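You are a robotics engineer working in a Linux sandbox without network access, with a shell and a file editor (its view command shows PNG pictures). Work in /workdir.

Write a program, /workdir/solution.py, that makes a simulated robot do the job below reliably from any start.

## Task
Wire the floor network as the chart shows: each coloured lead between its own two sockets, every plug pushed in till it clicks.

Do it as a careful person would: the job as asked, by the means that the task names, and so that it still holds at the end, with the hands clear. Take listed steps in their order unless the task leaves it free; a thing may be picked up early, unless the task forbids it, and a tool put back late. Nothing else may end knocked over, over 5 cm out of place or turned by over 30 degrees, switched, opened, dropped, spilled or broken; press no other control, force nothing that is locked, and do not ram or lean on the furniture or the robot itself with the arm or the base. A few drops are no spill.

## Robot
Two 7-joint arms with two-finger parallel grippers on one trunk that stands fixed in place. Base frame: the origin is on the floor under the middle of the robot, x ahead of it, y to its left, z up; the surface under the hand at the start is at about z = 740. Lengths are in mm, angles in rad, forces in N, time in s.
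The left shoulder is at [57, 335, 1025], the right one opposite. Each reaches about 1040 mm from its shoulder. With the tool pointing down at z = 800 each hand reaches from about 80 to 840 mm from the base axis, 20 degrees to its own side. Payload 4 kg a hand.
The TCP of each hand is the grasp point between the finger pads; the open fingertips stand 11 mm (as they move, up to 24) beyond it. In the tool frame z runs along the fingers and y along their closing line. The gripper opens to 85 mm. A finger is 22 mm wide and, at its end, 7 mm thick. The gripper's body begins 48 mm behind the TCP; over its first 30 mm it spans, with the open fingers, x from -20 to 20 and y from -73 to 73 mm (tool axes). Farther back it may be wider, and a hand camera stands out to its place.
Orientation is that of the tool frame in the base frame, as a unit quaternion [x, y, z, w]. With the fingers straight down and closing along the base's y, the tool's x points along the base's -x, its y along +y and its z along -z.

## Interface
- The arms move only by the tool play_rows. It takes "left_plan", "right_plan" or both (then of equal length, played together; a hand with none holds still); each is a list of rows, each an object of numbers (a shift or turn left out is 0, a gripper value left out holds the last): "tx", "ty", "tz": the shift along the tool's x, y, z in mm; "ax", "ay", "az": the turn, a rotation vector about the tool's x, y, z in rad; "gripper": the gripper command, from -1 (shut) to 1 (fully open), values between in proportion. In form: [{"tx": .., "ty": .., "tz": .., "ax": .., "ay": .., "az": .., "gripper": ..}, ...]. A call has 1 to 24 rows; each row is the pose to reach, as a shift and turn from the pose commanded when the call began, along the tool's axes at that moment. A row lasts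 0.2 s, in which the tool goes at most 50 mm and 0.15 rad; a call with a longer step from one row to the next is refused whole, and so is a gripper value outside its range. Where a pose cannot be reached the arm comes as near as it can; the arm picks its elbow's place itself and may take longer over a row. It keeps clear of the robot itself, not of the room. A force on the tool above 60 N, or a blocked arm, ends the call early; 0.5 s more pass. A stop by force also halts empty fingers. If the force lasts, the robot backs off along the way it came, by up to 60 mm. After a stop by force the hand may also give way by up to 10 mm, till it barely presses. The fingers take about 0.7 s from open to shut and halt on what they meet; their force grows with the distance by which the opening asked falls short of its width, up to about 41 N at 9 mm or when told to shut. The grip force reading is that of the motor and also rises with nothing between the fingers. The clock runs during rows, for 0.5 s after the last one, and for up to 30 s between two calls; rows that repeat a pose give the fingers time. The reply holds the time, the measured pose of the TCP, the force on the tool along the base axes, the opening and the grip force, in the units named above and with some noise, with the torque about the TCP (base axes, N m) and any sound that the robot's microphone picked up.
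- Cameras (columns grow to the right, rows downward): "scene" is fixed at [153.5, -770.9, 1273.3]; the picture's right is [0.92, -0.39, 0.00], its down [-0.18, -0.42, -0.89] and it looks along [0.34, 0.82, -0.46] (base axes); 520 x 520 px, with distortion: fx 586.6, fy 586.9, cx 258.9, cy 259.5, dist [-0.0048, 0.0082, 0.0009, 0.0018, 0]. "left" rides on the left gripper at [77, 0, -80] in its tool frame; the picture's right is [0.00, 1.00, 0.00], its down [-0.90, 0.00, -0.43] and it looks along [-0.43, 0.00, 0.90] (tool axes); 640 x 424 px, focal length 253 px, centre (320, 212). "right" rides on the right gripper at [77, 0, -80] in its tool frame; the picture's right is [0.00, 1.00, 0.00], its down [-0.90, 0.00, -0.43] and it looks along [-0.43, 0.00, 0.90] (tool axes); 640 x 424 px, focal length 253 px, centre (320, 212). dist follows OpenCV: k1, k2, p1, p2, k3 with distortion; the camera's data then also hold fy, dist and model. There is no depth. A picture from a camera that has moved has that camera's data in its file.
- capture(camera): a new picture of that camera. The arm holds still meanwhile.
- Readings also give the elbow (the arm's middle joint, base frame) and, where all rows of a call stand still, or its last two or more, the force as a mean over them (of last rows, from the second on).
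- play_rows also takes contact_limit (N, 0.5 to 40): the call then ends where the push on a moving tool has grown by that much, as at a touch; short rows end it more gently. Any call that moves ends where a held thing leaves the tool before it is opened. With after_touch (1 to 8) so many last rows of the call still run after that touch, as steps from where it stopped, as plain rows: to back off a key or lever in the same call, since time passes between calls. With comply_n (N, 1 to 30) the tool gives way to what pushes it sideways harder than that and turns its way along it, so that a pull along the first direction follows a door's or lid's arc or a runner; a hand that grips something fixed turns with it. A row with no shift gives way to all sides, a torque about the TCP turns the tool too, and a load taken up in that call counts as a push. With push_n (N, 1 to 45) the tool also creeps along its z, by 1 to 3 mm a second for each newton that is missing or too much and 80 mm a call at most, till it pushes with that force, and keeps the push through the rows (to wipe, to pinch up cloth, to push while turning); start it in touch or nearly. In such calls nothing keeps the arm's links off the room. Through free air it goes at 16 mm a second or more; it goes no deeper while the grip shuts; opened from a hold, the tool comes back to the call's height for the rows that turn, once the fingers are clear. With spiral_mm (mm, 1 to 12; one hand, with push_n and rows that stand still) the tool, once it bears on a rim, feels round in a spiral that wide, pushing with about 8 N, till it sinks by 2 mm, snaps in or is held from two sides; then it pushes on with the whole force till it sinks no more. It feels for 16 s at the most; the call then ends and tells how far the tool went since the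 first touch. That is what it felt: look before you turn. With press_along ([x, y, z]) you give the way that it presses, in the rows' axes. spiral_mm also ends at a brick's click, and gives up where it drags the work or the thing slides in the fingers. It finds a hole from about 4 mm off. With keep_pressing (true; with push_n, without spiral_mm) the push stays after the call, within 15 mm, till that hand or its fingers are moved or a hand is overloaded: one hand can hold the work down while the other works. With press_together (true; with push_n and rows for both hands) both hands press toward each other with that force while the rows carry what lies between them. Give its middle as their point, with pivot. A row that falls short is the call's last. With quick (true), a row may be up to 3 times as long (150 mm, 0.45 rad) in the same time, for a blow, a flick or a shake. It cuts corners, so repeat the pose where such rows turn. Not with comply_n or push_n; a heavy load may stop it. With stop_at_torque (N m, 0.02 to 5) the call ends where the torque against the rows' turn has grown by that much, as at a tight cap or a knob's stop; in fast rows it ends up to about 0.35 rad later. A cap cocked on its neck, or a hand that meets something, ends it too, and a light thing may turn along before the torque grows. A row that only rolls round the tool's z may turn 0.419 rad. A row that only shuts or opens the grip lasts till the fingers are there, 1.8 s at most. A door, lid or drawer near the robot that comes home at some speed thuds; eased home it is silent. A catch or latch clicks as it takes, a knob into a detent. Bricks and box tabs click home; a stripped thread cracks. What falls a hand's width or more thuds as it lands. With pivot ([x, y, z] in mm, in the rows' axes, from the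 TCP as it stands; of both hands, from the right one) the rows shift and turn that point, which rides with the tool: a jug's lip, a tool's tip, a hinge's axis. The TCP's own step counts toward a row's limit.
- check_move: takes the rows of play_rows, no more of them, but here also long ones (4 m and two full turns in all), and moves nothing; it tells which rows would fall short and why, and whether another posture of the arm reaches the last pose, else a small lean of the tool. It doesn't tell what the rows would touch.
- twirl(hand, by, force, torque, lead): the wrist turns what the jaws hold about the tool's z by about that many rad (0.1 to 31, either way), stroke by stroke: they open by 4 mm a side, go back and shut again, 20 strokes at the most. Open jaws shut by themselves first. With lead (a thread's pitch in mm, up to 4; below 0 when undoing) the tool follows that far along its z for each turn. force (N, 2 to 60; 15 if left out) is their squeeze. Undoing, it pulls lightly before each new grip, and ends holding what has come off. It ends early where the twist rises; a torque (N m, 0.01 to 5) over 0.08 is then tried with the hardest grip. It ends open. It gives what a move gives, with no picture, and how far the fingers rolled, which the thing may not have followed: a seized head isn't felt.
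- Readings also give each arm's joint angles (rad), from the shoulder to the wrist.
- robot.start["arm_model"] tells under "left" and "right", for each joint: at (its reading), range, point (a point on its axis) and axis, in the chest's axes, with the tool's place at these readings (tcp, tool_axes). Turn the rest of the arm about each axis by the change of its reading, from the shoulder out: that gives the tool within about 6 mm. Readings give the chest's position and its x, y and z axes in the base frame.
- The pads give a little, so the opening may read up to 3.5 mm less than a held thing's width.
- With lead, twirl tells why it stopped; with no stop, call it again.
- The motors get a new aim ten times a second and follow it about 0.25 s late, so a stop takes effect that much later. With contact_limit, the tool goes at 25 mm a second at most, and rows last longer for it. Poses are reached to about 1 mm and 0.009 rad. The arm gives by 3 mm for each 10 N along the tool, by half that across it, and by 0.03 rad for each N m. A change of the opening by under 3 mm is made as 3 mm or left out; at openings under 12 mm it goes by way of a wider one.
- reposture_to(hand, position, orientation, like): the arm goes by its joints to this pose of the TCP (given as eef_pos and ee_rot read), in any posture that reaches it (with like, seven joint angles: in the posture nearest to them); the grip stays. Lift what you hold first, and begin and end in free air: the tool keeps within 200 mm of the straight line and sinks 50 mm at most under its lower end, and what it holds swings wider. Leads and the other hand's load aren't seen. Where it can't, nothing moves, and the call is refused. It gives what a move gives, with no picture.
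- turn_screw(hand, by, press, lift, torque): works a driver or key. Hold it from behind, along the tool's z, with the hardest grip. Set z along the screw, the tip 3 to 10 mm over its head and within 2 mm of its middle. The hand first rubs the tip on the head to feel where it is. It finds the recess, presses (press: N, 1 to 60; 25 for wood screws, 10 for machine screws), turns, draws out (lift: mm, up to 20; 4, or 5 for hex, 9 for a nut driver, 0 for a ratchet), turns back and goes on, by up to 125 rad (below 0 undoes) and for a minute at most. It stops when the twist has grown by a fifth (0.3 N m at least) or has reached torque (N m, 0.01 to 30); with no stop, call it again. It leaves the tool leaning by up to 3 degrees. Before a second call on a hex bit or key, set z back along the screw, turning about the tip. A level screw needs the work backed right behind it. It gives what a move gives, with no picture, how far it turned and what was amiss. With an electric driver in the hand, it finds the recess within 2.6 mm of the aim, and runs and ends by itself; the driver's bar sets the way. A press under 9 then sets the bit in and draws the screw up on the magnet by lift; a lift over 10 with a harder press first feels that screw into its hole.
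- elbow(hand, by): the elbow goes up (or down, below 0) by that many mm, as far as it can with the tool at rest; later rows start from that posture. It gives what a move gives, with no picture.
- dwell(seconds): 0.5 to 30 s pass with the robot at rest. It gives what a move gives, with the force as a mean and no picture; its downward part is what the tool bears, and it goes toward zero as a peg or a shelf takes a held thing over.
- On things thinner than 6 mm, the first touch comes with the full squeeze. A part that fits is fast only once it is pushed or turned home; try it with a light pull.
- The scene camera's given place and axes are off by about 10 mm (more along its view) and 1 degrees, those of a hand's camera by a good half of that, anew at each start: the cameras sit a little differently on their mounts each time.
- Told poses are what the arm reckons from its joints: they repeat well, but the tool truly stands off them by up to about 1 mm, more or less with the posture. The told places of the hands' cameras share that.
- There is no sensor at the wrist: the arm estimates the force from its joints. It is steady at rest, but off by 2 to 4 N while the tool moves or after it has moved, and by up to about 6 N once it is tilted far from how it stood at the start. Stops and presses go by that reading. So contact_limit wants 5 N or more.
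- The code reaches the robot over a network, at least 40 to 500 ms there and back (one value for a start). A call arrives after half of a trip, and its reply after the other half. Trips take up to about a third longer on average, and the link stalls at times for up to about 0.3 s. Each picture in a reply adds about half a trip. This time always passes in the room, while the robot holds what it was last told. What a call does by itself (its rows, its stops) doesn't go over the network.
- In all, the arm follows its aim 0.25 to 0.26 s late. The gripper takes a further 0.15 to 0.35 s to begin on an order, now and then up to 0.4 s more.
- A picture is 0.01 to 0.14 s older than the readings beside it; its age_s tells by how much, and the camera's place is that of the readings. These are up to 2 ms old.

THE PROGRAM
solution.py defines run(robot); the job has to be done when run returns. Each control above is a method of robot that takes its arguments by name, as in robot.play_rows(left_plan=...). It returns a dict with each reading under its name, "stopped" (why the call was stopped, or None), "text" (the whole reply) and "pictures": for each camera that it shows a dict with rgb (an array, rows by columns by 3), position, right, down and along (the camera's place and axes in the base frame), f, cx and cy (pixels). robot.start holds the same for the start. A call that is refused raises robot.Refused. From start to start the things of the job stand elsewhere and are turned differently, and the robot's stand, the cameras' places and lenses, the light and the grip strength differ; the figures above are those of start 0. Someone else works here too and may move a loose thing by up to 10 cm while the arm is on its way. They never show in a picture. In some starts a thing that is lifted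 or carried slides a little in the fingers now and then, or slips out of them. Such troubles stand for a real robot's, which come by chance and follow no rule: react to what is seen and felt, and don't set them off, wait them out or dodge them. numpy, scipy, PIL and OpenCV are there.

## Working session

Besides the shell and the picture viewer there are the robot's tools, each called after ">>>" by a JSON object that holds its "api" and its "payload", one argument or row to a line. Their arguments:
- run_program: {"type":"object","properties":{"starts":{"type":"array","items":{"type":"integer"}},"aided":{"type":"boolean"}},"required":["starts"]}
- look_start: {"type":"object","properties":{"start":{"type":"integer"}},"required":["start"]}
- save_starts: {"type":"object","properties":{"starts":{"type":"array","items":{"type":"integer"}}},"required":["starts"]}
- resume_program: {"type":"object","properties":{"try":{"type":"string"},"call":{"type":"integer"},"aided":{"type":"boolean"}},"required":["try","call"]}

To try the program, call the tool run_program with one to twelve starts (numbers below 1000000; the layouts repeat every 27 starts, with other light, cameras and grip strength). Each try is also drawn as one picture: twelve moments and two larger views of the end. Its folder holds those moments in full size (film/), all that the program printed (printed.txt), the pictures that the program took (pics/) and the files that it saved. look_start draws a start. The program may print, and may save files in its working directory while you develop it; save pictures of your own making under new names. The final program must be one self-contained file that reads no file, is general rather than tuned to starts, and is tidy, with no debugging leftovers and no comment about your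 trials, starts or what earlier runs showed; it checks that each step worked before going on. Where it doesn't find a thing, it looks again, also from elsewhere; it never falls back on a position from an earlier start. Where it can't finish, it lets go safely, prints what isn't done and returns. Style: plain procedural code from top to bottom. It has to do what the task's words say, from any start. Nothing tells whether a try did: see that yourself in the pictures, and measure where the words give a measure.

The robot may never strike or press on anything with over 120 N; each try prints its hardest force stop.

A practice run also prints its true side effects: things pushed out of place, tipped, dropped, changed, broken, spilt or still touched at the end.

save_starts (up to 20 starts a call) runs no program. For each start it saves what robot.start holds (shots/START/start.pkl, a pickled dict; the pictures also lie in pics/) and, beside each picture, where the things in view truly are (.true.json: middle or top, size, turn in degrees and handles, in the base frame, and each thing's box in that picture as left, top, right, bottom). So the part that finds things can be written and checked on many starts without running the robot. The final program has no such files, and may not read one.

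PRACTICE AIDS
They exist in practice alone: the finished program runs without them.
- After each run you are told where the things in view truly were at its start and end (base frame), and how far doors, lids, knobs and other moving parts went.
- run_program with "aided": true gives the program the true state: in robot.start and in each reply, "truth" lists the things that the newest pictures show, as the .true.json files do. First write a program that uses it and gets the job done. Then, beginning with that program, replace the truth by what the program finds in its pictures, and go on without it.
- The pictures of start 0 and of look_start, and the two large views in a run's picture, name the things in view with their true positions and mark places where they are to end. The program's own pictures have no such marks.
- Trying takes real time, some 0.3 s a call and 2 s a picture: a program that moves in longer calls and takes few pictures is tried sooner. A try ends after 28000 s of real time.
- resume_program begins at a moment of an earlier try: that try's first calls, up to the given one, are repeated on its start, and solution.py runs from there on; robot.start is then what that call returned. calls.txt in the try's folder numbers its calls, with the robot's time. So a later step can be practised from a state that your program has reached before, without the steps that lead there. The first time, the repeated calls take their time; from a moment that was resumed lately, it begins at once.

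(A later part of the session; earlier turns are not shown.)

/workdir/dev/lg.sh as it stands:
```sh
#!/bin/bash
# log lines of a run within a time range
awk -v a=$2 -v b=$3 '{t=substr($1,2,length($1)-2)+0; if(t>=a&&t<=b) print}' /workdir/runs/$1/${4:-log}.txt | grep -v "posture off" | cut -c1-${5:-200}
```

```bash
cd /workdir; ls; wc -l src/*; ls runs | tail -15
```

```text
data
dev
final.py
pics
runs
shots
solution.py
src
src_025
src_029
start0
view
   73 src/a_head.py
  162 src/b_vision.py
  322 src/c_plugs.py
   92 src/c_zchart.py
  155 src/d_motion.py
  235 src/e_plan.py
   87 src/f_push.py
  427 src/g_work.py
   42 src/z_dev.py
 1595 total
031_start22
032_start175
033_start175
034_start216
034_start217
034_start218
034_start219
034_start221
034_start222
034_start223
034_start224
034_start225
034_start226
034_start227
034_start229
```

```bash
cd /workdir; cat src/g_work.py
```

```text
# ---------------------------------------------------------------- finding the sockets and the plugs

# Poses of the left hand, mirrored for the right one: x, y, z, yaw, pitch, roll.
SURVEY = [(450, 220, 890, -0.5, 0.3, 0.0), (450, 220, 880, 0.1, 0.5, 0.0), (470, 200, 880, 0.5, 0.0, 0.3),
          (480, 230, 890, 1.4, 0.1, 0.0), (440, 230, 990, 0.2, 0.1, 0.0)]
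# Places from which to read the chart: along the row, before it, height.
CHART_VIEWS = [(-170, -80, 330), (-190, -110, 320), (-140, -110, 320),
               (-170, -30, 350), (-260, -60, 340), (-80, -60, 340)]


def move_both(job, goals):
    steps = {hand: in_steps([pose_of(job, hand), goal], 45.0, 0.13) for hand, goal in goals.items()}
    count = max(map(len, steps.values())) + 1
    plans = {hand + '_plan': as_rows(pose_of(job, hand), (path + path[-1:] * count)[:count])
             for hand, path in steps.items()}
    note_reply(job, job['robot'].play_rows(**plans))


def survey(job, shift):
    """Look over the table with both hands, to learn how their cameras sit and where the sockets are. True if sure."""
    pictures = {hand: [] for hand in SIDE}
    job['tag'] = 'survey'  #DEV
    for x, y, z, yaw, pitch, roll in SURVEY:
        move_both(job, {hand: (np.array([x, side * y, z]) + shift, tool_rot(side * yaw, pitch, side * roll))
                        for hand, side in SIDE.items()})
        for hand in SIDE:
            pictures[hand].append(job['robot'].capture(camera=hand)['pictures'][hand])
            keep(job, hand, dict(pictures={hand: pictures[hand][-1]}))  #DEV
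    views, tops = {}, []
    for hand, side in SIDE.items():
        job['mount'][hand], top, misfit = calibrate(pictures[hand], np.array([500, 200 * side]) + shift[:2])
        note(job, 'calibrated', hand, job['mount'][hand], top, misfit)  #DEV
        if misfit > 0.6:
            return False
        tops.append(top)
        views[hand] = [make_view(picture, job['mount'][hand]) for picture in pictures[hand]]
    every = views['left'] + views['right']
    board, count = fine_board(every, rough_board(every, np.mean(tops)), 10.0)
    job['board'] = {hand: fine_board(views[hand], board, 1.0)[0] for hand in SIDE}
    job['top'] = np.mean(tops)  #DEV
    note(job, 'board', board, count, tops, job['board']['left'], job['board']['right'])  #DEV
    return count >= 15


def find_chart(job):
    """Read the chart from one place after another until two readings agree. Gives that reading, or None."""
    board, readings = job['board']['left'], []
    for place in CHART_VIEWS:
        pose = board_place(board, *place), tool_rot(board[3], 0.75)
        way = cheapest(postures(job, 'left', [pose]))
        if way and travel(job, way, pose):
            job['tag'] = ('chart',)  #DEV
            chart = read_chart(look(job, 'left'), board)
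            note(job, 'chart', chart)  #DEV
            if chart and chart in readings:
                return chart
            readings.append(chart)
    return None


def scan_views(job, middle):
    """Views of the table round a place along the row, and the board as that hand reckons it; or None."""
    ways = []
    for (hand, board), lean in itertools.product(job['board'].items(), (0.0, 0.15, 0.3)):
        poses = [(board_place(board, middle + along, before, 190), tool_rot(board[3], pitch))
                 for along, before, pitch in ((-70, 180, 0.05), (70, 180, 0.05), (70, 90, lean), (-70, 90, lean))]
        ways += [{**way, 'poses': poses, 'cost': way['cost'] + 3 * lean} for way in postures(job, hand, poses)]
    for way in sorted(ways, key=lambda way: way['cost'])[:3]:
        if travel(job, way, way['poses'][0]):
            set_jaws(job, way['hand'], 0.0)
            return look_from(job, way['hand'], way['poses']), job['board'][way['hand']]
    return None


def locate(job, colour, side, expected):
    """Find a lead's loose plug, the one on the given side if both are loose. Gives the scan and the plug, or None."""
    fixed = [name for name, lead in job['seated'].items() if lead == colour]
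    first = np.clip(expected, -400, 430)
    others = sorted((-380, -130, 130, 380), key=lambda middle: abs(middle - first))
    second_best = None
    for middle in [first] + [middle for middle in others if abs(middle - first) > 60]:
        job['tag'] = ('scan', colour, middle)  #DEV
        seen = scan_views(job, middle)
        if seen is None:
            continue
        scan = map_leads(*seen, middle, colour, fixed)
        plugs = find_plugs(scan)
        scan_note(job, scan, plugs)  #DEV
        outward = heading(scan['board'][3] + side * np.pi / 2)
        for plug in plugs:
            plug['flanked'] = crowding(scan, 'flat', plug['at'], plug['yaw']) > 40
            if plug['score'] > 0.7 and (fixed or heading(plug['yaw']) @ outward > -0.3):
                return scan, plug
            if second_best is None or plug['score'] > second_best[1]['score']:
                second_best = scan, plug
    return second_best


# ---------------------------------------------------------------- handling a lead

def slide_clear(job, scan, plug, route):
    """Press a fingertip on a lead near its plug and slide it to where the plug can be taken. True if it slid."""
    plan = plan_slide(job, scan, plug, route)
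    note(job, 'SLIDE', plan and (on_board(scan['board'], plan[1][0]).round().tolist(), on_board(scan['board'], plan[1][0] + plan[2]).round().tolist()))  #DEV
    if plan is None:
        return False
    way, (p, R), shift = plan
    hand = way['hand']
    if not travel(job, way, (p + 110 * UP, R)):
        return False
    set_jaws(job, hand, 0.0)
    move(job, hand, [(p + 50 * UP, R)])
    move(job, hand, [(p - 4 * UP, R)], shift=4, contact_limit=6)
    height = pose_of(job, hand)[0][2] - p[2]
    note(job, 'touched at', height)  #DEV
    if height < 12:
        play(job, hand, [{}] * 3, push_n=4)
        start = pose_of(job, hand)
        steps = in_steps([start, (start[0] + shift, start[1])], 6.0, 0.13)
        play(job, hand, as_rows(start, steps + steps[-1:]), push_n=4)
    rise(job, hand)
    return height < 12


def pick_up(job, scan, plug, plan):
    """Look at the plug from close by and shut the fingers on its boot. Gives the grip, or None."""
    hand, board = plan['hand'], job['board'][plan['hand']]
    poses = look_poses(job, hand, grasp_pose(plug, plan['pitch']))
    if not travel(job, plan, poses[0]):
        note(job, 'OUTCOME no way')  #DEV
        return None
    set_jaws(job, hand, GRASP_OPENING)
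    job['tag'] = ('close', plug['colour'], plan, plug)  #DEV
    views = look_from(job, hand, poses)
    plug = settle_plug(views, board, plug)
    plug_note(job, 'close', plug)  #DEV
    p, R = grasp = grasp_pose(plug, plan['pitch'])
    grip = dict(plan, scan=scan, plug=plug, held=held_tip(plug, grasp), gold=gold_shown(views, plug))
    if (plug['fit'] < 0.68 or clearance(job, hand, grasp, GRASP_OPENING) < 0
            or not in_reach(job, hand, [grasp] + carry_poses(job, grasp, grip))):
        note(job, 'OUTCOME', plug['fit'], clearance(job, hand, grasp, GRASP_OPENING))  #DEV
        return None
    move(job, hand, [(p - 25 * R[:, 2], R)])
    move(job, hand, [grasp], shift=5, contact_limit=8)
    note(job, 'short by', np.linalg.norm(pose_of(job, hand)[0] - p), 'flanked', plug['flanked'], 'gold', np.round(grip['gold'], 2).tolist())  #DEV
    if np.linalg.norm(pose_of(job, hand)[0] - p) < 6.5 and 13.0 < set_jaws(job, hand, 0.0) < 15.5:
        grip.update(taken=pose_of(job, hand), held=held_tip(plug, pose_of(job, hand)))
        hand_note(job, 'grasped', grip, plug['colour'])  #DEV
        job['tag'] = ('held', plug['colour'], grip, plug); look(job, hand)  #DEV
        return grip
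    note(job, 'BAD GRASP', job['now'][hand + '_width'])  #DEV
    job['tag'] = ('bad', plug['colour'], plan); look(job, hand)  #DEV
    let_go(job, hand)
    return None


def lay_down(job, hand, poses):
    """Carry the held plug through the poses, easing it onto the table at the last, and let go."""
    p, R = poses[-1]
    if move(job, hand, poses[:-1] + [(p + 15 * UP, R)], shift=25):
        move(job, hand, [(p + UP, R)], shift=4, contact_limit=8)
    let_go(job, hand)


def lay_out(job, grip):
    """Draw the held plug's lead straight and lay the plug on a free spot, or else back where it lay."""
    hand = grip['hand']
    for route in laying_routes(grip['scan'], grip['plug']):
        poses = carry_poses(job, pose_of(job, hand), {**grip, 'route': route})
        if (path_room(job, hand, poses, grip['swivel'], grip['flipped']) > 0
                and clearance(job, hand, poses[-1], GRASP_OPENING) > 10 and in_reach(job, hand, poses)):
            note(job, 'LAY OUT', np.round(route, 2).tolist())  #DEV
            move(job, hand, poses[:2], shift=25)
            move(job, hand, poses[2:3], shift=20, contact_limit=8)
            lay_down(job, hand, poses[3:])
            return
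    p, R = grip['taken']
    lay_down(job, hand, [(p + 60 * UP, R), (p, R)])


def is_on_side(job, grip):
    """The boot is a little less high than wide, and the contacts show on top only if the plug is upright."""
    return job['now'][grip['hand'] + '_width'] < (13.95 if grip['gold'] > 0.1 else 14.25)


def regrip(job, grip, meeting, tip):
    """With the plug's nose in the other hand, let go of its boot, have it turned upright if need be, and grip anew."""
    hand, helper = grip['hand'], OTHER[grip['hand']]
    p, R = pose_of(job, helper)
    in_helper = R.T @ (tip - p) * [1, 0, 1]
    note(job, 'TURN nose', job['now'][helper + '_width'], job['now'][helper + '_force'], job['now'][hand + '_force'], in_helper)  #DEV
    set_jaws(job, hand, WIDE_OPENING)
    job['tag'] = ('nose', grip['plug']['colour'])  #DEV
    if job['now'][helper + '_width'] > 9.8:  # the nose is 8 mm high and 11.6 mm wide
        *_, camera_down, camera_up = nose_poses(helper, *meeting)
        note(job, 'TURN contacts', faces_contacts(look(job, helper), pose_of(job, helper)))  #DEV
        move(job, helper, [camera_up if faces_contacts(look(job, helper), pose_of(job, helper)) else camera_down])
    p, R = pose_of(job, helper)
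    tip = p + R @ in_helper
    level = dict(at=np.zeros(3), yaw=0.0, tilt=0.0, roll=0.0)
    grip['held'] = held_tip(level, grasp_pose(level, grip['pitch']))
    move(job, hand, [holding(grip, tip, *meeting[1:])], shift=5)
    set_jaws(job, hand, 0.0)
    p, R = pose_of(job, hand)
    note(job, 'TURNED', job['now'][hand + '_width'], job['now'][helper + '_force'], job['now'][hand + '_force'], R.T @ (tip - p) - grip['held'])  #DEV
    grip['held'] = R.T @ (tip - p) * [1, 0, 1]


def square_up(job, grip):
    """Have the other hand take the held plug by its nose, to set it straight in the fingers. True if that was done."""
    hand, helper = grip['hand'], OTHER[grip['hand']]
    parked, flipped, meeting = pose_of(job, helper), is_flipped(job, helper), plan_meeting(job, grip)
    note(job, 'TURN meeting', hand, meeting)  #DEV
    if meeting is None:
        return False
    away, before, on_nose = nose_poses(helper, *meeting)[:3]
    if not (move(job, hand, [holding(grip, *meeting)], shift=25) and reposture(job, helper, away, 0.5, False)):
        return False
    set_jaws(job, helper, WIDE_OPENING)
    taken = (move(job, helper, [before]) and move(job, helper, [on_nose], shift=5, contact_limit=8)
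             and set_jaws(job, helper, 0.0) > 5)
    if taken:
        p, R = pose_of(job, hand)
        regrip(job, grip, meeting, p + R @ grip['held'])
    let_go(job, helper)
    job['tag'] = ('nose', grip['plug']['colour']); look(job, helper)  #DEV
    move(job, helper, [(away[0], pose_of(job, helper)[1])])
    if not reposture(job, helper, parked, 0.5, flipped):
        park(job, helper)
    return taken


def take_plug(job, colour, side, expected, route):
    """Find a plug, free it if it lies badly, and grip it for a route. Gives the grip, or None."""
    missed, slid = [], []
    for attempt in range(10):
        found = locate(job, colour, side, expected)
        if found is None:
            return None
        scan, plug = found
        expected = on_board(scan['board'], plug['at'])[0]
        misses = sum(np.linalg.norm(plug['at'] - place) < 15 for place in missed)
        if misses == 3:
            return None
        plug['stuck'] = any(np.linalg.norm(plug['at'] - place) < 15 for place in slid)
        plan = plan_grasp(job, plug, route)
        crowded = crowding(scan, 'high', plug['at'], plug['yaw']) > 25
        note(job, '===', colour, side, on_board(scan['board'], plug['at']).round(), 'crowd', crowding(scan, 'high', plug['at'], plug['yaw']), crowding(scan, 'flat', plug['at'], plug['yaw']), plan and [round(float(v), 2) if isinstance(v, float) else v for k, v in plan.items() if k != 'route'])  #DEV
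        if (plan is None or misses or (crowded and attempt < 2)) and slide_clear(job, scan, plug, route):
            slid = [] if plug['stuck'] else [plug['at']]
            continue
        grip = plan and pick_up(job, scan, plug, plan)
        if grip:
            return grip
        missed.append(plug['at'])
    return None


def draw_out(job, colour):
    """Pull a lead out to the right from under the others, and leave it bent so that its far plug stays clear."""
    route = [(620, 170, 60, -1.57), (700, 170, 60, -1.57), (570, 20, 60, 0.0), (570, 20, AXIS_HEIGHT, 0.0)]
    for _ in range(3):
        grip = take_plug(job, colour, -1, 380, route)
        if grip is None:
            return
        hand, poses = grip['hand'], carry_poses(job, grip['taken'], grip)
        if move(job, hand, poses[:2], shift=25) and move(job, hand, poses[2:4], shift=20, contact_limit=12):
            lay_down(job, hand, poses[4:])
            return
        note(job, 'DRAW FAILED')  #DEV
        if is_holding(job, hand):  # the lead has snagged: slacken it, and leave its plug well on the table
            along = min(hand_along(job) - 20, 540)
            rest = [(along, 170, height, -1.57) for height in (60, AXIS_HEIGHT)]
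            lay_down(job, hand, carry_poses(job, grip['taken'], {**grip, 'route': rest})[2:])
        else:
            let_go(job, hand)


def insert(job, grip, name):
    """Bring the held plug down before its socket and push it home. True once it has clicked; else it is drawn back."""
    hand, poses = grip['hand'], carry_poses(job, grip['taken'], grip)[-2:]
    if not (move(job, hand, poses, shift=25) and is_holding(job, hand)):
        return False
    job['tag'] = ('standoff', grip['plug']['colour'], name, grip); look(job, hand); hand_note(job, 'standoff', grip, grip['plug']['colour'])  #DEV
    job['shaken'] |= 'pop' in job['heard']
    job['heard'].clear()
    if push_home(job, grip, name):
        job['heard'].clear()
        return True
    note(job, 'NOT HOME')  #DEV
    draw_back(job, hand, 30)
    move(job, hand, poses[:1], shift=25)
    return False


def seat(job, grip, name, insist):
    """Carry the held plug to its socket and seat it. True once it has clicked.

    It is squared up first if it lies on its side and, with insist, also if it would not go in.
    """
    hand = grip['hand']
    if not (move(job, hand, carry_poses(job, grip['taken'], grip)[:-1], shift=25) and is_holding(job, hand)):
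        return False
    if is_on_side(job, grip):
        square_up(job, grip)
    if insert(job, grip, name):
        return True
    return insist and is_holding(job, hand) and square_up(job, grip) and insert(job, grip, name)


def plug_in(job, colour, name, side, expected):
    """Take one of a lead's plugs to a socket and push it home. True once it has clicked."""
    for attempt in range(TRIES):
        grip = take_plug(job, colour, side, expected, socket_route(name))
        if grip is None:
            return False
        anchored = colour in job['seated'].values()  # if not, the lead might slide off the table while squared up
        if seat(job, grip, name, anchored or attempt > 0):
            job['seated'][name] = colour
            let_go(job, grip['hand'])
            return True
        note(job, 'NOT HOME at all', is_holding(job, grip['hand']))  #DEV
        if is_holding(job, grip['hand']):
            lay_out(job, grip)
        else:
            let_go(job, grip['hand'])
        expected = hand_along(job)
    return False


def press_again(job, name):
    """Grip a plug where it should sit in its socket and push it home once more. False if none is there."""
    ways = []
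    for hand, board in job['board'].items():
        plug = seated_plug(board, name)
        grasp = grasp_pose(plug, 0.35)
        ways += [{**way, 'grasp': grasp, 'held': held_tip(plug, grasp)} for way in postures(job, hand, [grasp])]
    way = cheapest(ways)
    if way is None:
        return True
    hand, (p, R) = way['hand'], way['grasp']
    if not travel(job, way, (p - 100 * R[:, 2], R)):
        return True
    set_jaws(job, hand, GRASP_OPENING)
    move(job, hand, [(p - 40 * R[:, 2], R)])
    blocked = not move(job, hand, [(p, R)], shift=5, contact_limit=8)
    there = blocked or set_jaws(job, hand, 0.0) > 10
    if there and not blocked:
        press(job, way, 35)
        press(job, way, 3)
    note(job, 'PRESSED AGAIN', name, blocked, there)  #DEV
    let_go(job, hand)
    return there


def check_seats(job):
    """Strike from the seated plugs those that have come out; any that may have been loosened is pressed again."""
    doubtful = list(job['seated']) if job['shaken'] or 'pop' in job['heard'] else []
    job['tag'] = ('check',)  #DEV
    seen = scan_views(job, 0)
    if seen is not None and not doubtful:
        views, board = seen
        doubtful = [name for name, colour in job['seated'].items() if lead_at_socket(views, board, colour, name) < 0.3]
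        note(job, 'seat', [round(float(lead_at_socket(views, board, colour, name)), 2) for name, colour in job['seated'].items()])  #DEV
    for name in doubtful:
        if not press_again(job, name):
            del job['seated'][name]
    job['shaken'] = False
    job['heard'].clear()


# ---------------------------------------------------------------- the job

def wire_all(job, chart):
    """Plug in all that is still loose, in an order in which no finished lead covers a plug that is yet to be taken.

    First come the left ends from the middle outward, then their right ends, and the lead at the far right last.
    """
    places = {colour: [SOCKETS[name] for name in names] for colour, names in chart.items()}
    last, *others = sorted(chart, key=places.get, reverse=True)
    steps = [(colour, 0, -230) for colour in others]
    steps += [(colour, 1, places[colour][0] + 400) for colour in sorted(others, key=lambda colour: places[colour][1])]
    for colour, end, expected in steps + [(last, 0, 150), (last, 1, 430)]:
        if chart[colour][end] in job['seated']:
            continue
        if (colour, end) == (last, 0) and colour not in job['seated'].values():
            draw_out(job, colour)
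        plug_in(job, colour, chart[colour][end], 1 - 2 * end, expected)


def get_ready(job):
    """Shut the fingers, bring both arms into a known posture and survey the table. True if the sockets were found."""
    shut = [dict(gripper=-1.0)] * 3
    note_reply(job, job['robot'].play_rows(left_plan=shut, right_plan=shut))
    for hand in sorted(SIDE, key=lambda hand: SIDE[hand] * pose_of(job, hand)[0][1]):
        ready = np.array([420.0, 260.0 * SIDE[hand], 1020.0]), tool_rot(0.2 * SIDE[hand], 0.1)
        reposture(job, hand, ready, 0.5, False)
    found = any(survey(job, np.array(shift)) for shift in ((0.0, 0, 0), (40, 30, 10), (-10, -40, 20)))
    park(job, 'right')
    return found


def run(robot):
    job = dict(robot=robot, now=robot.start, arm={hand: arm_geometry(robot.start, hand) for hand in SIDE},
               hand='left', mount={}, board={}, seated={}, heard=[], shaken=False)
    if not get_ready(job):
        print('Nothing is plugged in: the sockets were not found.')
        return
    chart = find_chart(job)
    if chart is None:
        print('Nothing is plugged in: the chart could not be read.')
        return
    wanted = [name for names in chart.values() for name in names]
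    for _ in range(ROUNDS):
        try:
            wire_all(job, chart)
            check_seats(job)
        except robot.Refused as refusal:
            print('The robot refused a move:', refusal)
            let_go(job, job['hand'])
        if len(job['seated']) == len(wanted):
            break
    rise(job, job['hand'], 1020.0)
    missing = [name for name in wanted if name not in job['seated']]
    print('Not plugged in: ' + ', '.join(missing) if missing else 'All plugs have clicked home.')
```

```bash
cd /workdir; cat src/a_head.py src/d_motion.py src/e_plan.py src/f_push.py
```

```text
"""Wire the floor network: plug each coloured lead into the two sockets that the chart names.

Lengths are in mm, angles in rad, forces in N, all in the robot's base frame unless said otherwise.
"""
import itertools
import re

import cv2
import numpy as np
from scipy.ndimage import map_coordinates
from scipy.optimize import least_squares
from scipy.spatial.transform import Rotation as Rot

UP = np.array([0.0, 0.0, 1.0])
SIDE = {'left': 1, 'right': -1}
OTHER = {'left': 'right', 'right': 'left'}

# The sockets lie in one row; this is each one's place along it, growing to the right.
SOCKETS = {**{f'ROOM {201 + i}': -278.0 + 32 * i for i in range(6)},
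           **{f'HUB {name}': -32.0 + 32 * i for i, name in enumerate(['1', '2', '3', '4', '5', 'UP'])},
           'MODEM LAN': 238.0, 'MODEM LINE': 270.0}
SOCKET_HEIGHT = 42.0

# Blocks by their lowest and highest corners: along the row, before it, above the table.
TABLE = ((-575, -95, -1), (600, 294, 0))
BOXES = ((-312, -80, 17), (302, 1, 68))
PLANK = ((-332, -90, -99), (340, 3, 18))
BEHIND = ((-700, -500, -99), (700, -95, 280))

# A plug is placed by the middle of its coloured boot.
AXIS_HEIGHT = 6.5
NOSE_TIP = 27.0

FINGER_TIP = 23.5
GRASP_OPENING = 23.0
WIDE_OPENING = 36.0
CARRY_HEIGHT = 82.0
STAND_OFF = 16.0
TRIES = 4
ROUNDS = 3


def heading(yaw):
    return np.array([np.cos(yaw), np.sin(yaw), 0.0])


def wrap(angle):
    return (angle + np.pi) % (2 * np.pi) - np.pi


def tool_rot(yaw, pitch=0.0, roll=0.0):
    """Fingers down and leaning forward by pitch, the camera behind them, the whole rolled about the heading."""
    return Rot.from_euler('ZXY', [yaw, roll, -pitch]).as_matrix() * [-1, 1, -1]


def socket_place(board, along):
    """The board is (x, y, z, yaw): the origin of the socket row and the heading into the sockets."""
    return board[:3] + np.multiply.outer(along, heading(board[3] - np.pi / 2))


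def board_place(board, along, before, height):
    return socket_place(board, along) - before * heading(board[3]) + (height - SOCKET_HEIGHT) * UP


def table_height(board):
    return board[2] - SOCKET_HEIGHT


def on_board(board, points):
    """Points as (along the row, in front of the sockets, above the table)."""
    axes = np.c_[heading(board[3] - np.pi / 2), -heading(board[3]), UP]
    return (points - board[:3]) @ axes + SOCKET_HEIGHT * UP


# ---------------------------------------------------------------- the arms

def arm_geometry(start, hand):
    model = start['arm_model'][hand]
    point = np.array(model['point'])
    joints = [point[1], point[3], point[5], np.array(model['tcp'])]
    return dict(side=SIDE[hand], shoulder=np.array([*point[0][:2], point[1][2]]) + start['chest position'],
                links=np.linalg.norm(np.diff(joints, axis=0), axis=1), limit=np.array(model['range'])[:, 1])


def joint_angles(arm, poses, swivel, flipped):
    """The joints for each pose, with the elbow swung outward by swivel and the wrist bent one way or the other."""
    place, axes = np.array([p for p, _ in poses], float), np.array([R for _, R in poses])
    upper, fore, tool = arm['links']
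    reach = place - tool * axes[:, :, 2] - arm['shoulder']
    span = np.linalg.norm(reach, axis=1, keepdims=True)
    ahead = reach / span
    bend = np.arccos(np.clip((span[:, 0] ** 2 - upper ** 2 - fore ** 2) / (2 * upper * fore), -1, 1))
    lift = np.arccos(np.clip((upper ** 2 + span ** 2 - fore ** 2) / (2 * upper * span), -1, 1))
    above = UP - ahead[:, 2:] * ahead
    above /= np.linalg.norm(above, axis=1, keepdims=True)
    side = arm['side']
    outward = np.cos(swivel) * above + np.sin(swivel) * side * np.cross(above, ahead)
    along, hinge = np.cos(lift) * ahead + np.sin(lift) * outward, np.cross(outward, ahead)
    shoulder = Rot.from_matrix(np.stack([np.cross(hinge, along), hinge, along], -1))
    forearm = shoulder * Rot.from_rotvec(np.outer(bend, [0, 1, 0]))
    wrist = (forearm.inv() * Rot.from_matrix(axes * [-1, -1, 1])).as_euler('ZYZ')
    if flipped:
        wrist = wrist * [1, -1, 1] + [np.pi, 0, np.pi]
    return wrap(np.c_[shoulder.as_euler('ZYZ'), bend, wrist] * [-side, 1, side, 1, side, 1, side])


def joint_room(arm, path):
    """How far a path of joint angles stays from the joints' ends and from a straight elbow or wrist."""
    path = np.unwrap(path, axis=0)
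    return min((arm['limit'] - np.abs(path)).min(), path[:, 3].min() - 0.15, np.abs(path[:, 5]).min() - 0.1)


def pose_of(job, hand):
    now = job['now']
    return np.array(now[hand + '_eef_pos'], float), Rot.from_quat(now[hand + '_ee_rot']).as_matrix()


def hand_along(job):
    """The working hand's place along the socket row."""
    return on_board(job['board'][job['hand']], pose_of(job, job['hand'])[0])[0]


def in_steps(poses, shift, turn):
    """The poses after the first, with more between them so that no step is longer than shift and turn."""
    steps = []
    for (p, R), (goal, goal_rot) in zip(poses, poses[1:]):
        rotation = Rot.from_matrix(R.T @ goal_rot).as_rotvec()
        count = int(max(np.linalg.norm(goal - p) / shift, np.linalg.norm(rotation) / turn)) + 1
        for part in np.arange(1, count + 1) / count:
            steps.append((p + part * (goal - p), R @ Rot.from_rotvec(part * rotation).as_matrix()))
    return steps


def as_rows(start, poses):
    p, R = start
    moves = [np.r_[R.T @ (goal - p), Rot.from_matrix(R.T @ goal_rot).as_rotvec()] for goal, goal_rot in poses]
    return [dict(zip(('tx', 'ty', 'tz', 'ax', 'ay', 'az'), map(float, row))) for row in moves]


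def note_reply(job, reply):
    """Keep a reply's readings and add its sounds to those heard so far."""
    job['now'] = reply
    job['heard'] += re.findall('snap|pop', str(reply.get('heard')))
    return reply


def play(job, hand, rows, **options):
    note_reply(job, job['robot'].play_rows(**{hand + '_plan': rows}, **options))
    log(job, 'play', hand, len(rows), options)  #DEV
    return job['now']


def move(job, hand, poses, shift=45.0, **options):
    """Go through the poses on straight lines; True if the hand arrived."""
    steps = in_steps([pose_of(job, hand)] + poses, shift, 0.13)
    for first in range(0, len(steps), 23):
        part = steps[first:first + 23]
        rows = as_rows(pose_of(job, hand), part)
        if play(job, hand, rows + rows[-1:], **options)['stopped']:
            return False
        lag = np.linalg.norm(pose_of(job, hand)[0] - part[-1][0])
        if 2.5 < lag < 30:
            rows = as_rows(pose_of(job, hand), in_steps([pose_of(job, hand), part[-1]], shift, 0.13)[:23])
            play(job, hand, rows + rows[-1:], **options)
        if np.linalg.norm(pose_of(job, hand)[0] - part[-1][0]) > 4:
            return False
    return True


def in_reach(job, hand, poses):
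    start = pose_of(job, hand)
    reply = job['robot'].check_move(**{hand + '_plan': as_rows(start, poses)})
    if 'fall short' in reply['text']: note(job, 'check', reply['text'])  #DEV
    return 'fall short' not in reply['text']


def set_jaws(job, hand, opening):
    """Open or shut the fingers and give the width that they reached."""
    for _ in range(3):
        if not play(job, hand, [dict(gripper=2 * opening / 85 - 1)] * 3)['stopped']:
            break
    return job['now'][hand + '_width']


def reposture(job, hand, pose, swivel, flipped):
    like = joint_angles(job['arm'][hand], [pose], swivel, flipped)[0]
    try:
        note_reply(job, job['robot'].reposture_to(hand=hand, position=pose[0].tolist(), like=like.tolist(),
                                                  orientation=Rot.from_matrix(pose[1]).as_quat().tolist()))
    except job['robot'].Refused:
        note(job, 'reposture refused', hand, pose[0], like)  #DEV
        return False
    log(job, 'reposture', hand, swivel, flipped)  #DEV
    return not job['now']['stopped']


def look(job, hand):
    reply = job['robot'].capture(camera=hand)
    keep(job, hand, reply)  #DEV
    view = make_view(reply['pictures'][hand], job['mount'][hand], job['now'][hand + '_width'])
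    return add_colours(view, job['board'][hand])


def look_from(job, hand, poses):
    """A view from each pose; the hand stands at the first."""
    views = [look(job, hand)]
    for pose in poses[1:]:
        move(job, hand, [pose])
        views.append(look(job, hand))
    return views


def station(hand):
    """A pose in free air, well before the board, at which the arm may change its posture."""
    return np.array([410.0, 250.0 * SIDE[hand], 950.0]), tool_rot(0.0, 0.3)


def rise(job, hand, height=900.0):
    """Straight up out of the reach of the boxes and leads."""
    p, R = pose_of(job, hand)
    if p[2] < height - 10:
        move(job, hand, [(np.r_[p[:2], height], R)])


def park(job, hand):
    """Take a hand out of the other's way, keeping its posture."""
    rise(job, hand)
    move(job, hand, [(np.array([430.0, 590.0 * SIDE[hand], 990.0]), pose_of(job, hand)[1])])

# ---------------------------------------------------------------- planning a grasp

def hand_outline(opening):
    """Points on the gripper, its camera and the wrist, in the tool's frame."""
    back = np.r_[0:110:6, 110:340:15]
    knots, half = [0, 38, 48, 70, 90, 110, 150, 340], opening / 2
    wide = np.interp(back, knots, [half + 7, half + 13, half + 33, half / 2 + 56, 68, 68, 48, 48])
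    deep = np.interp(back, knots, [11, 11, 18, 20, 20, 40, 48, 48])
    body = [np.c_[x * deep, y * wide, FINGER_TIP - back] for x in (-1, 1) for y in (-1, 0, 1)]
    camera = list(itertools.product((58, 98), (-23, 23), (-70, -105)))
    return np.vstack(body + [camera])


def clearance(job, hand, pose, opening):
    """How far the hand stays from the boxes, their plank, the things behind them and the seated plugs."""
    p, R = pose
    points = on_board(job['board'][hand], p + hand_outline(opening) @ R.T)
    seated = [((SOCKETS[name] - 7, 0, 35), (SOCKETS[name] + 7, 50, 49)) for name in job['seated']]
    blocks = np.array([BOXES, PLANK, BEHIND] + seated)
    return min(np.maximum(low - points, points - high).max(1).min() for low, high in blocks)


def grasp_pose(plug, pitch):
    """The fingers astride the boot, their lowest corner just above its underside, or above a cable that flanks it."""
    lean = pitch + plug['tilt']
    R = tool_rot(plug['yaw'], lean)
    height = (5.5 if plug.get('flanked') else 1.5) + 11 * abs(np.sin(lean)) - AXIS_HEIGHT
    return plug['at'] - 2.5 * heading(plug['yaw']) + height * UP - FINGER_TIP * R[:, 2], R


def held_tip(plug, pose):
    """The plug's tip in the tool's frame, once the fingers have shut on it in this pose."""
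    p, R = pose
    return R.T @ (plug['at'] + NOSE_TIP * plug_axes(plug)[:, 0] - p) * [1, 0, 1]


def look_poses(job, hand, grasp):
    """Poses from which the camera sees a plug: from each side that has room, and last on the way down to it."""
    p, R = grasp
    hover = p - 75 * R[:, 2]
    sides = [(hover + aside * R[:, 1] + 35 * UP, R) for aside in (-90, 90)]
    elbows = joint_angles(job['arm'][hand], sides, 0.5, False)[:, 3]
    return [pose for pose, elbow in zip(sides, elbows)
            if 0.4 < elbow < 2.45 and clearance(job, hand, pose, GRASP_OPENING) > 5] + [(hover, R)]


def holding(grip, tip, yaw, tilt=0.0):
    """The pose that puts the held plug's tip at a place, with this heading and with its nose raised by tilt."""
    R = tool_rot(yaw, grip['pitch'] + tilt)
    return tip - R @ grip['held'], R


def socket_route(name):
    """A route lists where a plug's tip is carried: along the row, before it, height, turn from the sockets."""
    return [(SOCKETS[name], STAND_OFF, height, 0.0) for height in (CARRY_HEIGHT, SOCKET_HEIGHT)]


def carry_poses(job, grasp, grip):
    """From the grasp back along the fingers, up to the height of the route, and along it."""
    board = job['board'][grip['hand']]
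    onward = [holding(grip, board_place(board, *place), board[3] + turn) for *place, turn in grip['route']]
    p, R = grasp
    clear = p - 30 * R[:, 2]
    return [(clear, R), (np.r_[clear[:2], max(clear[2], onward[0][0][2])], R)] + onward


def is_flipped(job, hand):
    return job['now'][hand + '_joint angles'][5] < 0


def path_room(job, hand, poses, swivel, flipped):
    """How much room the joints keep while an arm that is bent this way goes through the poses."""
    return joint_room(job['arm'][hand], joint_angles(job['arm'][hand], in_steps(poses, 80.0, 0.3), swivel, flipped))


def postures(job, hand, poses):
    """The ways to bend an arm that take it through the poses, each with a cost."""
    poses = in_steps([station(hand), *poses], 80.0, 0.3)
    crossing = max(0.0, *(-SIDE[hand] * p[1] for p, _ in poses))
    ways = []
    for flipped, swivel in itertools.product((False, True), np.arange(-0.1, 1.2, 0.2)):
        room = joint_room(job['arm'][hand], joint_angles(job['arm'][hand], poses, swivel, flipped))
        cost = (4 * max(0.0, 0.4 - room) + 0.3 * abs(swivel - 0.5) + crossing / 400
                + 0.25 * (hand != job['hand']) + 0.15 * (flipped != is_flipped(job, hand)))
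        if room > 0.05:
            ways.append(dict(hand=hand, swivel=swivel, flipped=flipped, cost=cost))
    return ways


def cheapest(ways):
    return min(ways, key=lambda way: way['cost'], default=None)


def best_first(options):
    """The choices of a list of (cost, choice), the cheapest first."""
    return [choice for _, choice in sorted(options, key=lambda option: option[0])]


def plan_grasp(job, plug, route):
    """The best way to take the plug along a route: which hand, how it leans and how its arm is bent; or None."""
    plans = []
    for hand, pitch in itertools.product(SIDE, (0.15, 0.25, 0.35, 0.5, 0.65)):
        grasp = grasp_pose(plug, pitch)
        carry = carry_poses(job, grasp, dict(hand=hand, pitch=pitch, route=route, held=held_tip(plug, grasp)))
        if min(clearance(job, hand, pose, GRASP_OPENING) for pose in (grasp, carry[-1])) < 3:
            continue
        p, R = carry[-1]
        beyond = (p + 40 * R @ [-np.cos(pitch), 0, np.sin(pitch)], R)
        for way in postures(job, hand, [*look_poses(job, hand, grasp), grasp, *carry, beyond]):
            liked = 0.1 if plug.get('flanked') else 0.3
            plans.append({**way, 'pitch': pitch, 'route': route, 'cost': way['cost'] + 2 * abs(pitch - liked)})
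    return cheapest(plans)


def free_shifts(scan, plug):
    """The shifts that leave a plug well on the table and its lead slack, the shortest and least crowded first."""
    board = scan['board']
    fixed = [socket_place(board, SOCKETS[name]) for name in scan['fixed']]
    options = []
    for length, turn in itertools.product((40, 65, 95, 130), np.arange(12) * np.pi / 6):
        shift = length * heading(plug['yaw'] + turn)
        goal = plug['at'] + shift
        along, before, _ = on_board(board, goal)
        taut = any(np.linalg.norm(goal - end) > max(420, np.linalg.norm(plug['at'] - end)) for end in fixed)
        if -530 < along < 570 and 30 < before < 255 and not taut:
            crowd = [crowding(scan, 'high', at, plug['yaw']) / 40 + crowding(scan, 'flat', at, plug['yaw']) / 200
                     for at in plug['at'] + np.outer([0.4, 0.7, 1, 1.15], shift)]
            options.append((np.dot(crowd, [0.2, 0.4, 1, 0.4]) + length / 100 + 0.5 * (np.cos(turn) > 0.6), shift))
    return best_first(options)


def pressing_spots(scan, plug):
    """Places for a fingertip on a plug's cable or boot, the best first; the boot is for plugs that did not follow."""
    board = scan['board']
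    cable, shown = trace_cable(scan, plug['at'], plug['yaw'])
    tops = [(np.r_[cable[i, :2], table_height(board) + 5], offset, i / 20)
            for i in range(4, len(cable), 2) if shown[i] > 0.4 for offset in (-7, 0, 7)]
    tops += [(plug['at'] + AXIS_HEIGHT * UP, offset, -1.0 if plug['stuck'] else 1.2) for offset in (0, 6, 12)]
    spots = []
    for top, offset, cost in tops:
        spot = top - offset * heading(board[3])
        under = patch(spot, board[3], np.arange(-14, 15, 2), np.arange(-10, 11, 2))
        covered = 4 * read_map(scan, scan['flat'] + 3 * scan['high'], under).sum()
        if on_board(board, spot)[1] < 280:
            spots.append((cost + covered / 100 + abs(offset) / 50, spot))
    return best_first(spots)


def plan_slide(job, scan, plug, route):
    """How to slide a plug to where it can be taken: the arm's way, the pose on its lead and the shift; or None."""
    board, spots = scan['board'], pressing_spots(scan, plug)
    for shift in free_shifts(scan, plug):
        swing = shift @ heading(plug['yaw'] + np.pi / 2) / 180
        outcomes = [{**plug, 'at': plug['at'] + part * shift, 'yaw': plug['yaw'] + turn}
                    for part, turn in ((0.7, 0.0), (1.0, swing))]
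        if not all(plan_grasp(job, lying_flat(board, moved), route) for moved in outcomes):
            continue
        for spot, pitch in itertools.product(spots, (0.0, 0.15)):
            R = tool_rot(board[3], pitch)
            poses = [(spot + part * shift - FINGER_TIP * R[:, 2], R) for part in (0.0, 0.5, 1.0)]
            ways = [way for hand in SIDE if min(clearance(job, hand, pose, 0.0) for pose in poses) > 2
                    for way in postures(job, hand, poses)]
            if ways:
                return cheapest(ways), poses[0], shift
    return None


def laying_routes(scan, plug):
    """Routes that draw a plug's lead nearly straight and end with the plug on a free spot, the best first."""
    board = scan['board']
    fixed = [SOCKETS[name] for name in scan['fixed']]
    root = np.array([fixed[0], 85.0]) if fixed else on_board(board, plug['at'] - 420 * heading(plug['yaw']))[:2]
    outward = np.sign(on_board(board, plug['at'])[0] - root[0])
    options = []
    for before, slack, share in itertools.product(range(110, 250, 25), (0, 40), (1.0, 0.6, 0.3)):
        far = root[0] + outward * np.sqrt(max(480 ** 2 - (before - root[1]) ** 2, 0))
        straight = -np.arctan2(far - root[0], root[1] - before)
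        along, turn = far - outward * (slack + 70 * (1 - share)), share * straight
        at = board_place(board, along, before, AXIS_HEIGHT) - NOSE_TIP * heading(board[3] + turn)
        crowd = crowding(scan, 'high', at, board[3] + turn) / 40 + crowding(scan, 'flat', at, board[3] + turn) / 60
        route = [(far, before, 50, straight), (along, before, 50, turn), (along, before, AXIS_HEIGHT, turn)]
        if -530 < along < 570:
            options.append((crowd + slack / 200 + 0.3 * (1 - share), route))
    return best_first(options)


def nose_poses(helper, tip, yaw, tilt):
    """The helping hand's way onto a plug's nose, with its camera to the side, and its quarter turns down and up."""
    side, facing = SIDE[helper], tool_rot(yaw + np.pi, np.pi / 2 - tilt)
    down, aside, up = facing @ Rot.from_rotvec(np.outer([0, 1, 2], side * np.pi / 2 * UP)).as_matrix()
    on, off = tip - np.outer([FINGER_TIP - 10, FINGER_TIP + 35], facing[:, 2])
    return [(off + [0, 130 * side, 70], aside), (off, aside), (on, aside), (on, down), (on, up)]


def plan_meeting(job, grip):
    """A place nearby, a heading and a tilt at which both hands can hold a plug with its lead slack; or None."""
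    hand, helper = grip['hand'], OTHER[grip['hand']]
    side, start, board = SIDE[helper], pose_of(job, hand), job['board'][hand]
    roots = [board_place(board, SOCKETS[name], 85, SOCKET_HEIGHT) for name in grip['scan']['fixed']]
    tips = [np.array([x, side * y, 885.0]) for x in (430, 470, 510) for y in range(-200, 251, 50)]
    options = []
    for tip, yaw, tilt in itertools.product(tips, side * np.array([0.7, 0.95, 1.2]), (0.2, 0.4, 0.6, 0.8)):
        offering, taking = [start, holding(grip, tip, yaw, tilt)], nose_poses(helper, tip, yaw, tilt)
        room = min(path_room(job, hand, offering, 0.5, is_flipped(job, hand)),
                   path_room(job, helper, taking, 0.5, False))
        slack = all(np.linalg.norm(tip - 80 * heading(yaw) - root) < 400 for root in roots)
        if slack and room > 0.1 and min(clearance(job, helper, pose, WIDE_OPENING) for pose in taking) > 10:
            near_edge = max(0.0, on_board(board, tip)[1] - 200) / 150
            cost = np.linalg.norm(tip - start[0]) / 400 + 4 * max(0.0, 0.3 - room) + abs(tilt - 0.6) / 4 + near_edge
            options.append((cost, (tip, yaw, tilt)))
    return next(iter(best_first(options)), None)


def travel(job, way, pose):
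    """Bring a hand to a pose with its arm bent the given way, and with the other hand out of its way."""
    hand, swivel, flipped = way['hand'], way['swivel'], way['flipped']
    wanted = joint_angles(job['arm'][hand], [pose], swivel, flipped)[0]
    if job['hand'] != hand:
        park(job, job['hand'])
        job['hand'] = hand
    for direct in (True, False):
        rise(job, hand)
        if direct and (is_flipped(job, hand) != flipped or not in_reach(job, hand, [pose])):
            continue
        if not direct:
            move(job, hand, [(station(hand)[0], pose_of(job, hand)[1])])
            if not reposture(job, hand, station(hand), swivel, flipped):
                return False
        if move(job, hand, [pose]):
            off = np.abs(wanted - job['now'][hand + '_joint angles']).max()
            note(job, 'posture off', round(off, 2))  #DEV
            if off < 0.35 or (off < 1.2 and reposture(job, hand, pose, swivel, flipped)):
                return True
    return False


# ---------------------------------------------------------------- pushing a plug home

def tip_offset(job, grip, name):
    """Where the held plug's tip is: beside, before and above the middle of the socket's mouth."""
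    p, R = pose_of(job, grip['hand'])
    return on_board(job['board'][grip['hand']], p + R @ grip['held']) - [SOCKETS[name], 0, SOCKET_HEIGHT]


def at_socket(job, grip, name, gap, aim=(0.0, 0.0)):
    """The pose that puts the held plug's tip a gap before the socket's mouth, beside and above its middle by aim."""
    board = job['board'][grip['hand']]
    return holding(grip, board_place(board, SOCKETS[name] + aim[0], gap, SOCKET_HEIGHT + aim[1]), board[3])


def press(job, grip, force, roll=0.0, pitch=0.0, **options):
    """Push the held plug toward the sockets with a force, rolling and tipping it about its tip meanwhile."""
    hand = grip['hand']
    inward = pose_of(job, hand)[1].T @ heading(job['board'][hand][3])
    turn = roll * inward + [0.0, pitch, 0.0]
    rows = [dict(zip(('ax', 'ay', 'az'), map(float, part * turn))) for part in np.minimum(np.arange(1, 9) / 5, 1)]
    if turn.any():
        options['pivot'] = grip['held'].tolist()
    play(job, hand, rows, push_n=force, press_along=inward.tolist(), **options)


def draw_back(job, hand, distance):
    p, R = pose_of(job, hand)
    goal = (p - distance * heading(job['board'][hand][3]), R)
    play(job, hand, as_rows((p, R), in_steps([(p, R), goal], 3.0, 0.13) + [goal]))


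def clicked(job):
    return job['heard'][-1:] == ['snap']


def enter(job, grip, name):
    """Bring the plug's nose into the mouth, feeling round for it if it meets the rim. True if it is in."""
    hand = grip['hand']
    for spiral in (0, 4, 8):
        if not move(job, hand, [at_socket(job, grip, name, 3.0)], shift=6):
            return False
        if spiral:
            press(job, grip, 8, spiral_mm=spiral)
        else:
            press(job, grip, 12)
        beside, gap, above = tip_offset(job, grip, name)
        push_note(job, grip, name, 'enter %d' % spiral)  #DEV
        if clicked(job) or gap < (-2.0 if spiral else -3.5):
            if spiral and not clicked(job):
                move(job, hand, [at_socket(job, grip, name, gap, (beside, above))], shift=2)
            return True
        draw_back(job, hand, 11)
    return False


def push_home(job, grip, name):
    """Push the held plug into its socket, rocking it if it binds. True once it has clicked."""
    if not enter(job, grip, name):
        return False
    turned = np.zeros(2)
    for turn, force in itertools.product(np.array([(0, 0), (0, 0.15), (0, -0.15), (0.12, 0), (-0.12, 0)]), (26, 42)):
        gap = tip_offset(job, grip, name)[1]
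        if clicked(job) or not is_holding(job, grip['hand']) or gap < -17.5:  # any deeper, the fingers meet the box
            break
        if force < 40 or gap < -6:
            press(job, grip, force, *(turn - turned))
            push_note(job, grip, name, 'press %d %s' % (force, turn))  #DEV
            turned = turn
    press(job, grip, 3)
    push_note(job, grip, name, 'eased')  #DEV
    if clicked(job):  # a seated plug tells better than the cameras where the row lies
        board = job['board'][grip['hand']]
        board[:3] = socket_place(board, 0.7 * np.clip(tip_offset(job, grip, name)[0], -3, 3))
    return clicked(job)


def is_holding(job, hand):
    return job['now'][hand + '_width'] > 10


def let_go(job, hand):
    """Open the fingers a little and draw them straight back."""
    set_jaws(job, hand, GRASP_OPENING)
    p, R = pose_of(job, hand)
    move(job, hand, [(p - 45 * R[:, 2], R)])
```

```bash
cd /workdir; dev/lg.sh 034_start229 440 760 log 200 | sed 's/ err None//' | head -90
```

```text
[444] close blue [-84.0, 140.0, 19.0] 151 fit 0.82 []
[448] short by 1.09 flanked True gold 0.11
[450] grasped w 15.1 tip tilt None
[458] standoff w 15.1 tip tilt None
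[463] enter 0 [-0.1, 0.9, -0.3] F [-11.0, 3.0, 5.0] w 15.1
[477] enter 4 [7.1, -16.3, -3.8] F [-1.0, -0.0, 0.0] w 14.3
[481] press 26 [0. 0.] [6.3, -16.5, -4.9] F [-27.0, 1.0, 9.0] w 14.3
[483] press 42 [0. 0.] [6.2, -16.3, -6.0] F [-40.0, 7.0, 13.0] w 14.3
[485] press 26 [0.   0.15] [5.9, -15.1, -7.2] F [-27.0, 1.0, 3.0] w 14.3
[488] press 42 [0.   0.15] [5.9, -14.3, -7.8] F [-40.0, 6.0, 5.0] w 14.3
[490] press 26 [ 0.   -0.15] [6.0, -17.5, -2.5] F [-36.0, 2.0, 16.0] w 14.3
[492] press 42 [ 0.   -0.15] [5.9, -17.4, -2.7] F [-44.0, 2.0, 18.0] w 14.3
[494] press 26 [0.12 0.  ] [4.8, -16.6, -4.6] F [-25.0, 2.0, 8.0] w 14.3
[497] press 42 [0.12 0.  ] [4.9, -16.3, -5.5] F [-40.0, 8.0, 12.0] w 14.3
[499] press 26 [-0.12  0.  ] [6.0, -16.5, -6.4] F [-27.0, 0.0, 7.0] w 14.3
[501] press 42 [-0.12  0.  ] [5.9, -16.3, -6.8] F [-41.0, 3.0, 10.0] w 14.3
[504] eased [6.2, -16.5, -6.2] F [-3.0, 2.0, 0.0] w 14.3
[504] NOT HOME
[508] TURN meeting right (array([ 510., -100.,  885.]), np.float64(0.95), 0.2)
[545] NOT HOME at all True
[545] LAY OUT [[327.39, 135.0, 50.0, -1.68], [327.39, 135.0, 50.0, -1.68], [327.39, 135.0, 6.5, -1.68]]
[576] scan blue [266.0, 138.0, 11.0] -62 fit 0.84 0.73
[576] === blue -1 [268.0, 139.0, 12.0] crowd 0.0 0.22 ['right', 0.5, True, 0.35, 0.25]
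[599] close blue [267.0, 138.0, 11.0] -61 fit 0.9 []
[604] short by 0.4 flanked False gold 0.24
[605] BAD GRASP 18.8
[621] scan blue [267.0, 139.0, 11.0] -62 fit 0.83 0.7
[621] === blue -1 [268.0, 139.0, 13.0] crowd 0.0 0.03 ['right', 0.5, True, 0.34, 0.25]
[621] SLIDE ([232.0, 156.0, 28.0], [210.0, 190.0, 28.0])
[642] touched at 1.95
[655] scan blue [250.0, 172.0, 11.0] -75 fit 0.82 0.7
[675] scan blue [250.0, 172.0, 13.0] -76 fit 0.89 0.89
[675] === blue -1 [251.0, 173.0, 15.0] crowd 0.0 0.0 ['right', 0.3, True, 0.45, 0.25]
[688] close blue [251.0, 172.0, 11.0] -73 fit 0.91 []
[692] short by 0.34 flanked False gold 0.1
[694] BAD GRASP 18.8
[709] scan blue [250.0, 172.0, 11.0] -75 fit 0.81 0.67
[728] scan blue [250.0, 172.0, 12.0] -74 fit 0.93 0.79
[728] === blue -1 [251.0, 172.0, 14.0] crowd 0.0 0.09 ['right', 0.5, True, 0.42, 0.35]
[728] SLIDE ([212.0, 181.0, 28.0], [174.0, 193.0, 28.0])
[744] touched at 2.05
[758] scan blue [252.0, 184.0, 11.0] -70 fit 0.91 0.77
[758] === blue -1 [253.0, 185.0, 13.0] crowd 0.0 0.0 ['right', 0.3, True, 0.53, 0.35]
[758] SLIDE ([253.0, 185.0, 43.0], [214.0, 178.0, 43.0])
```

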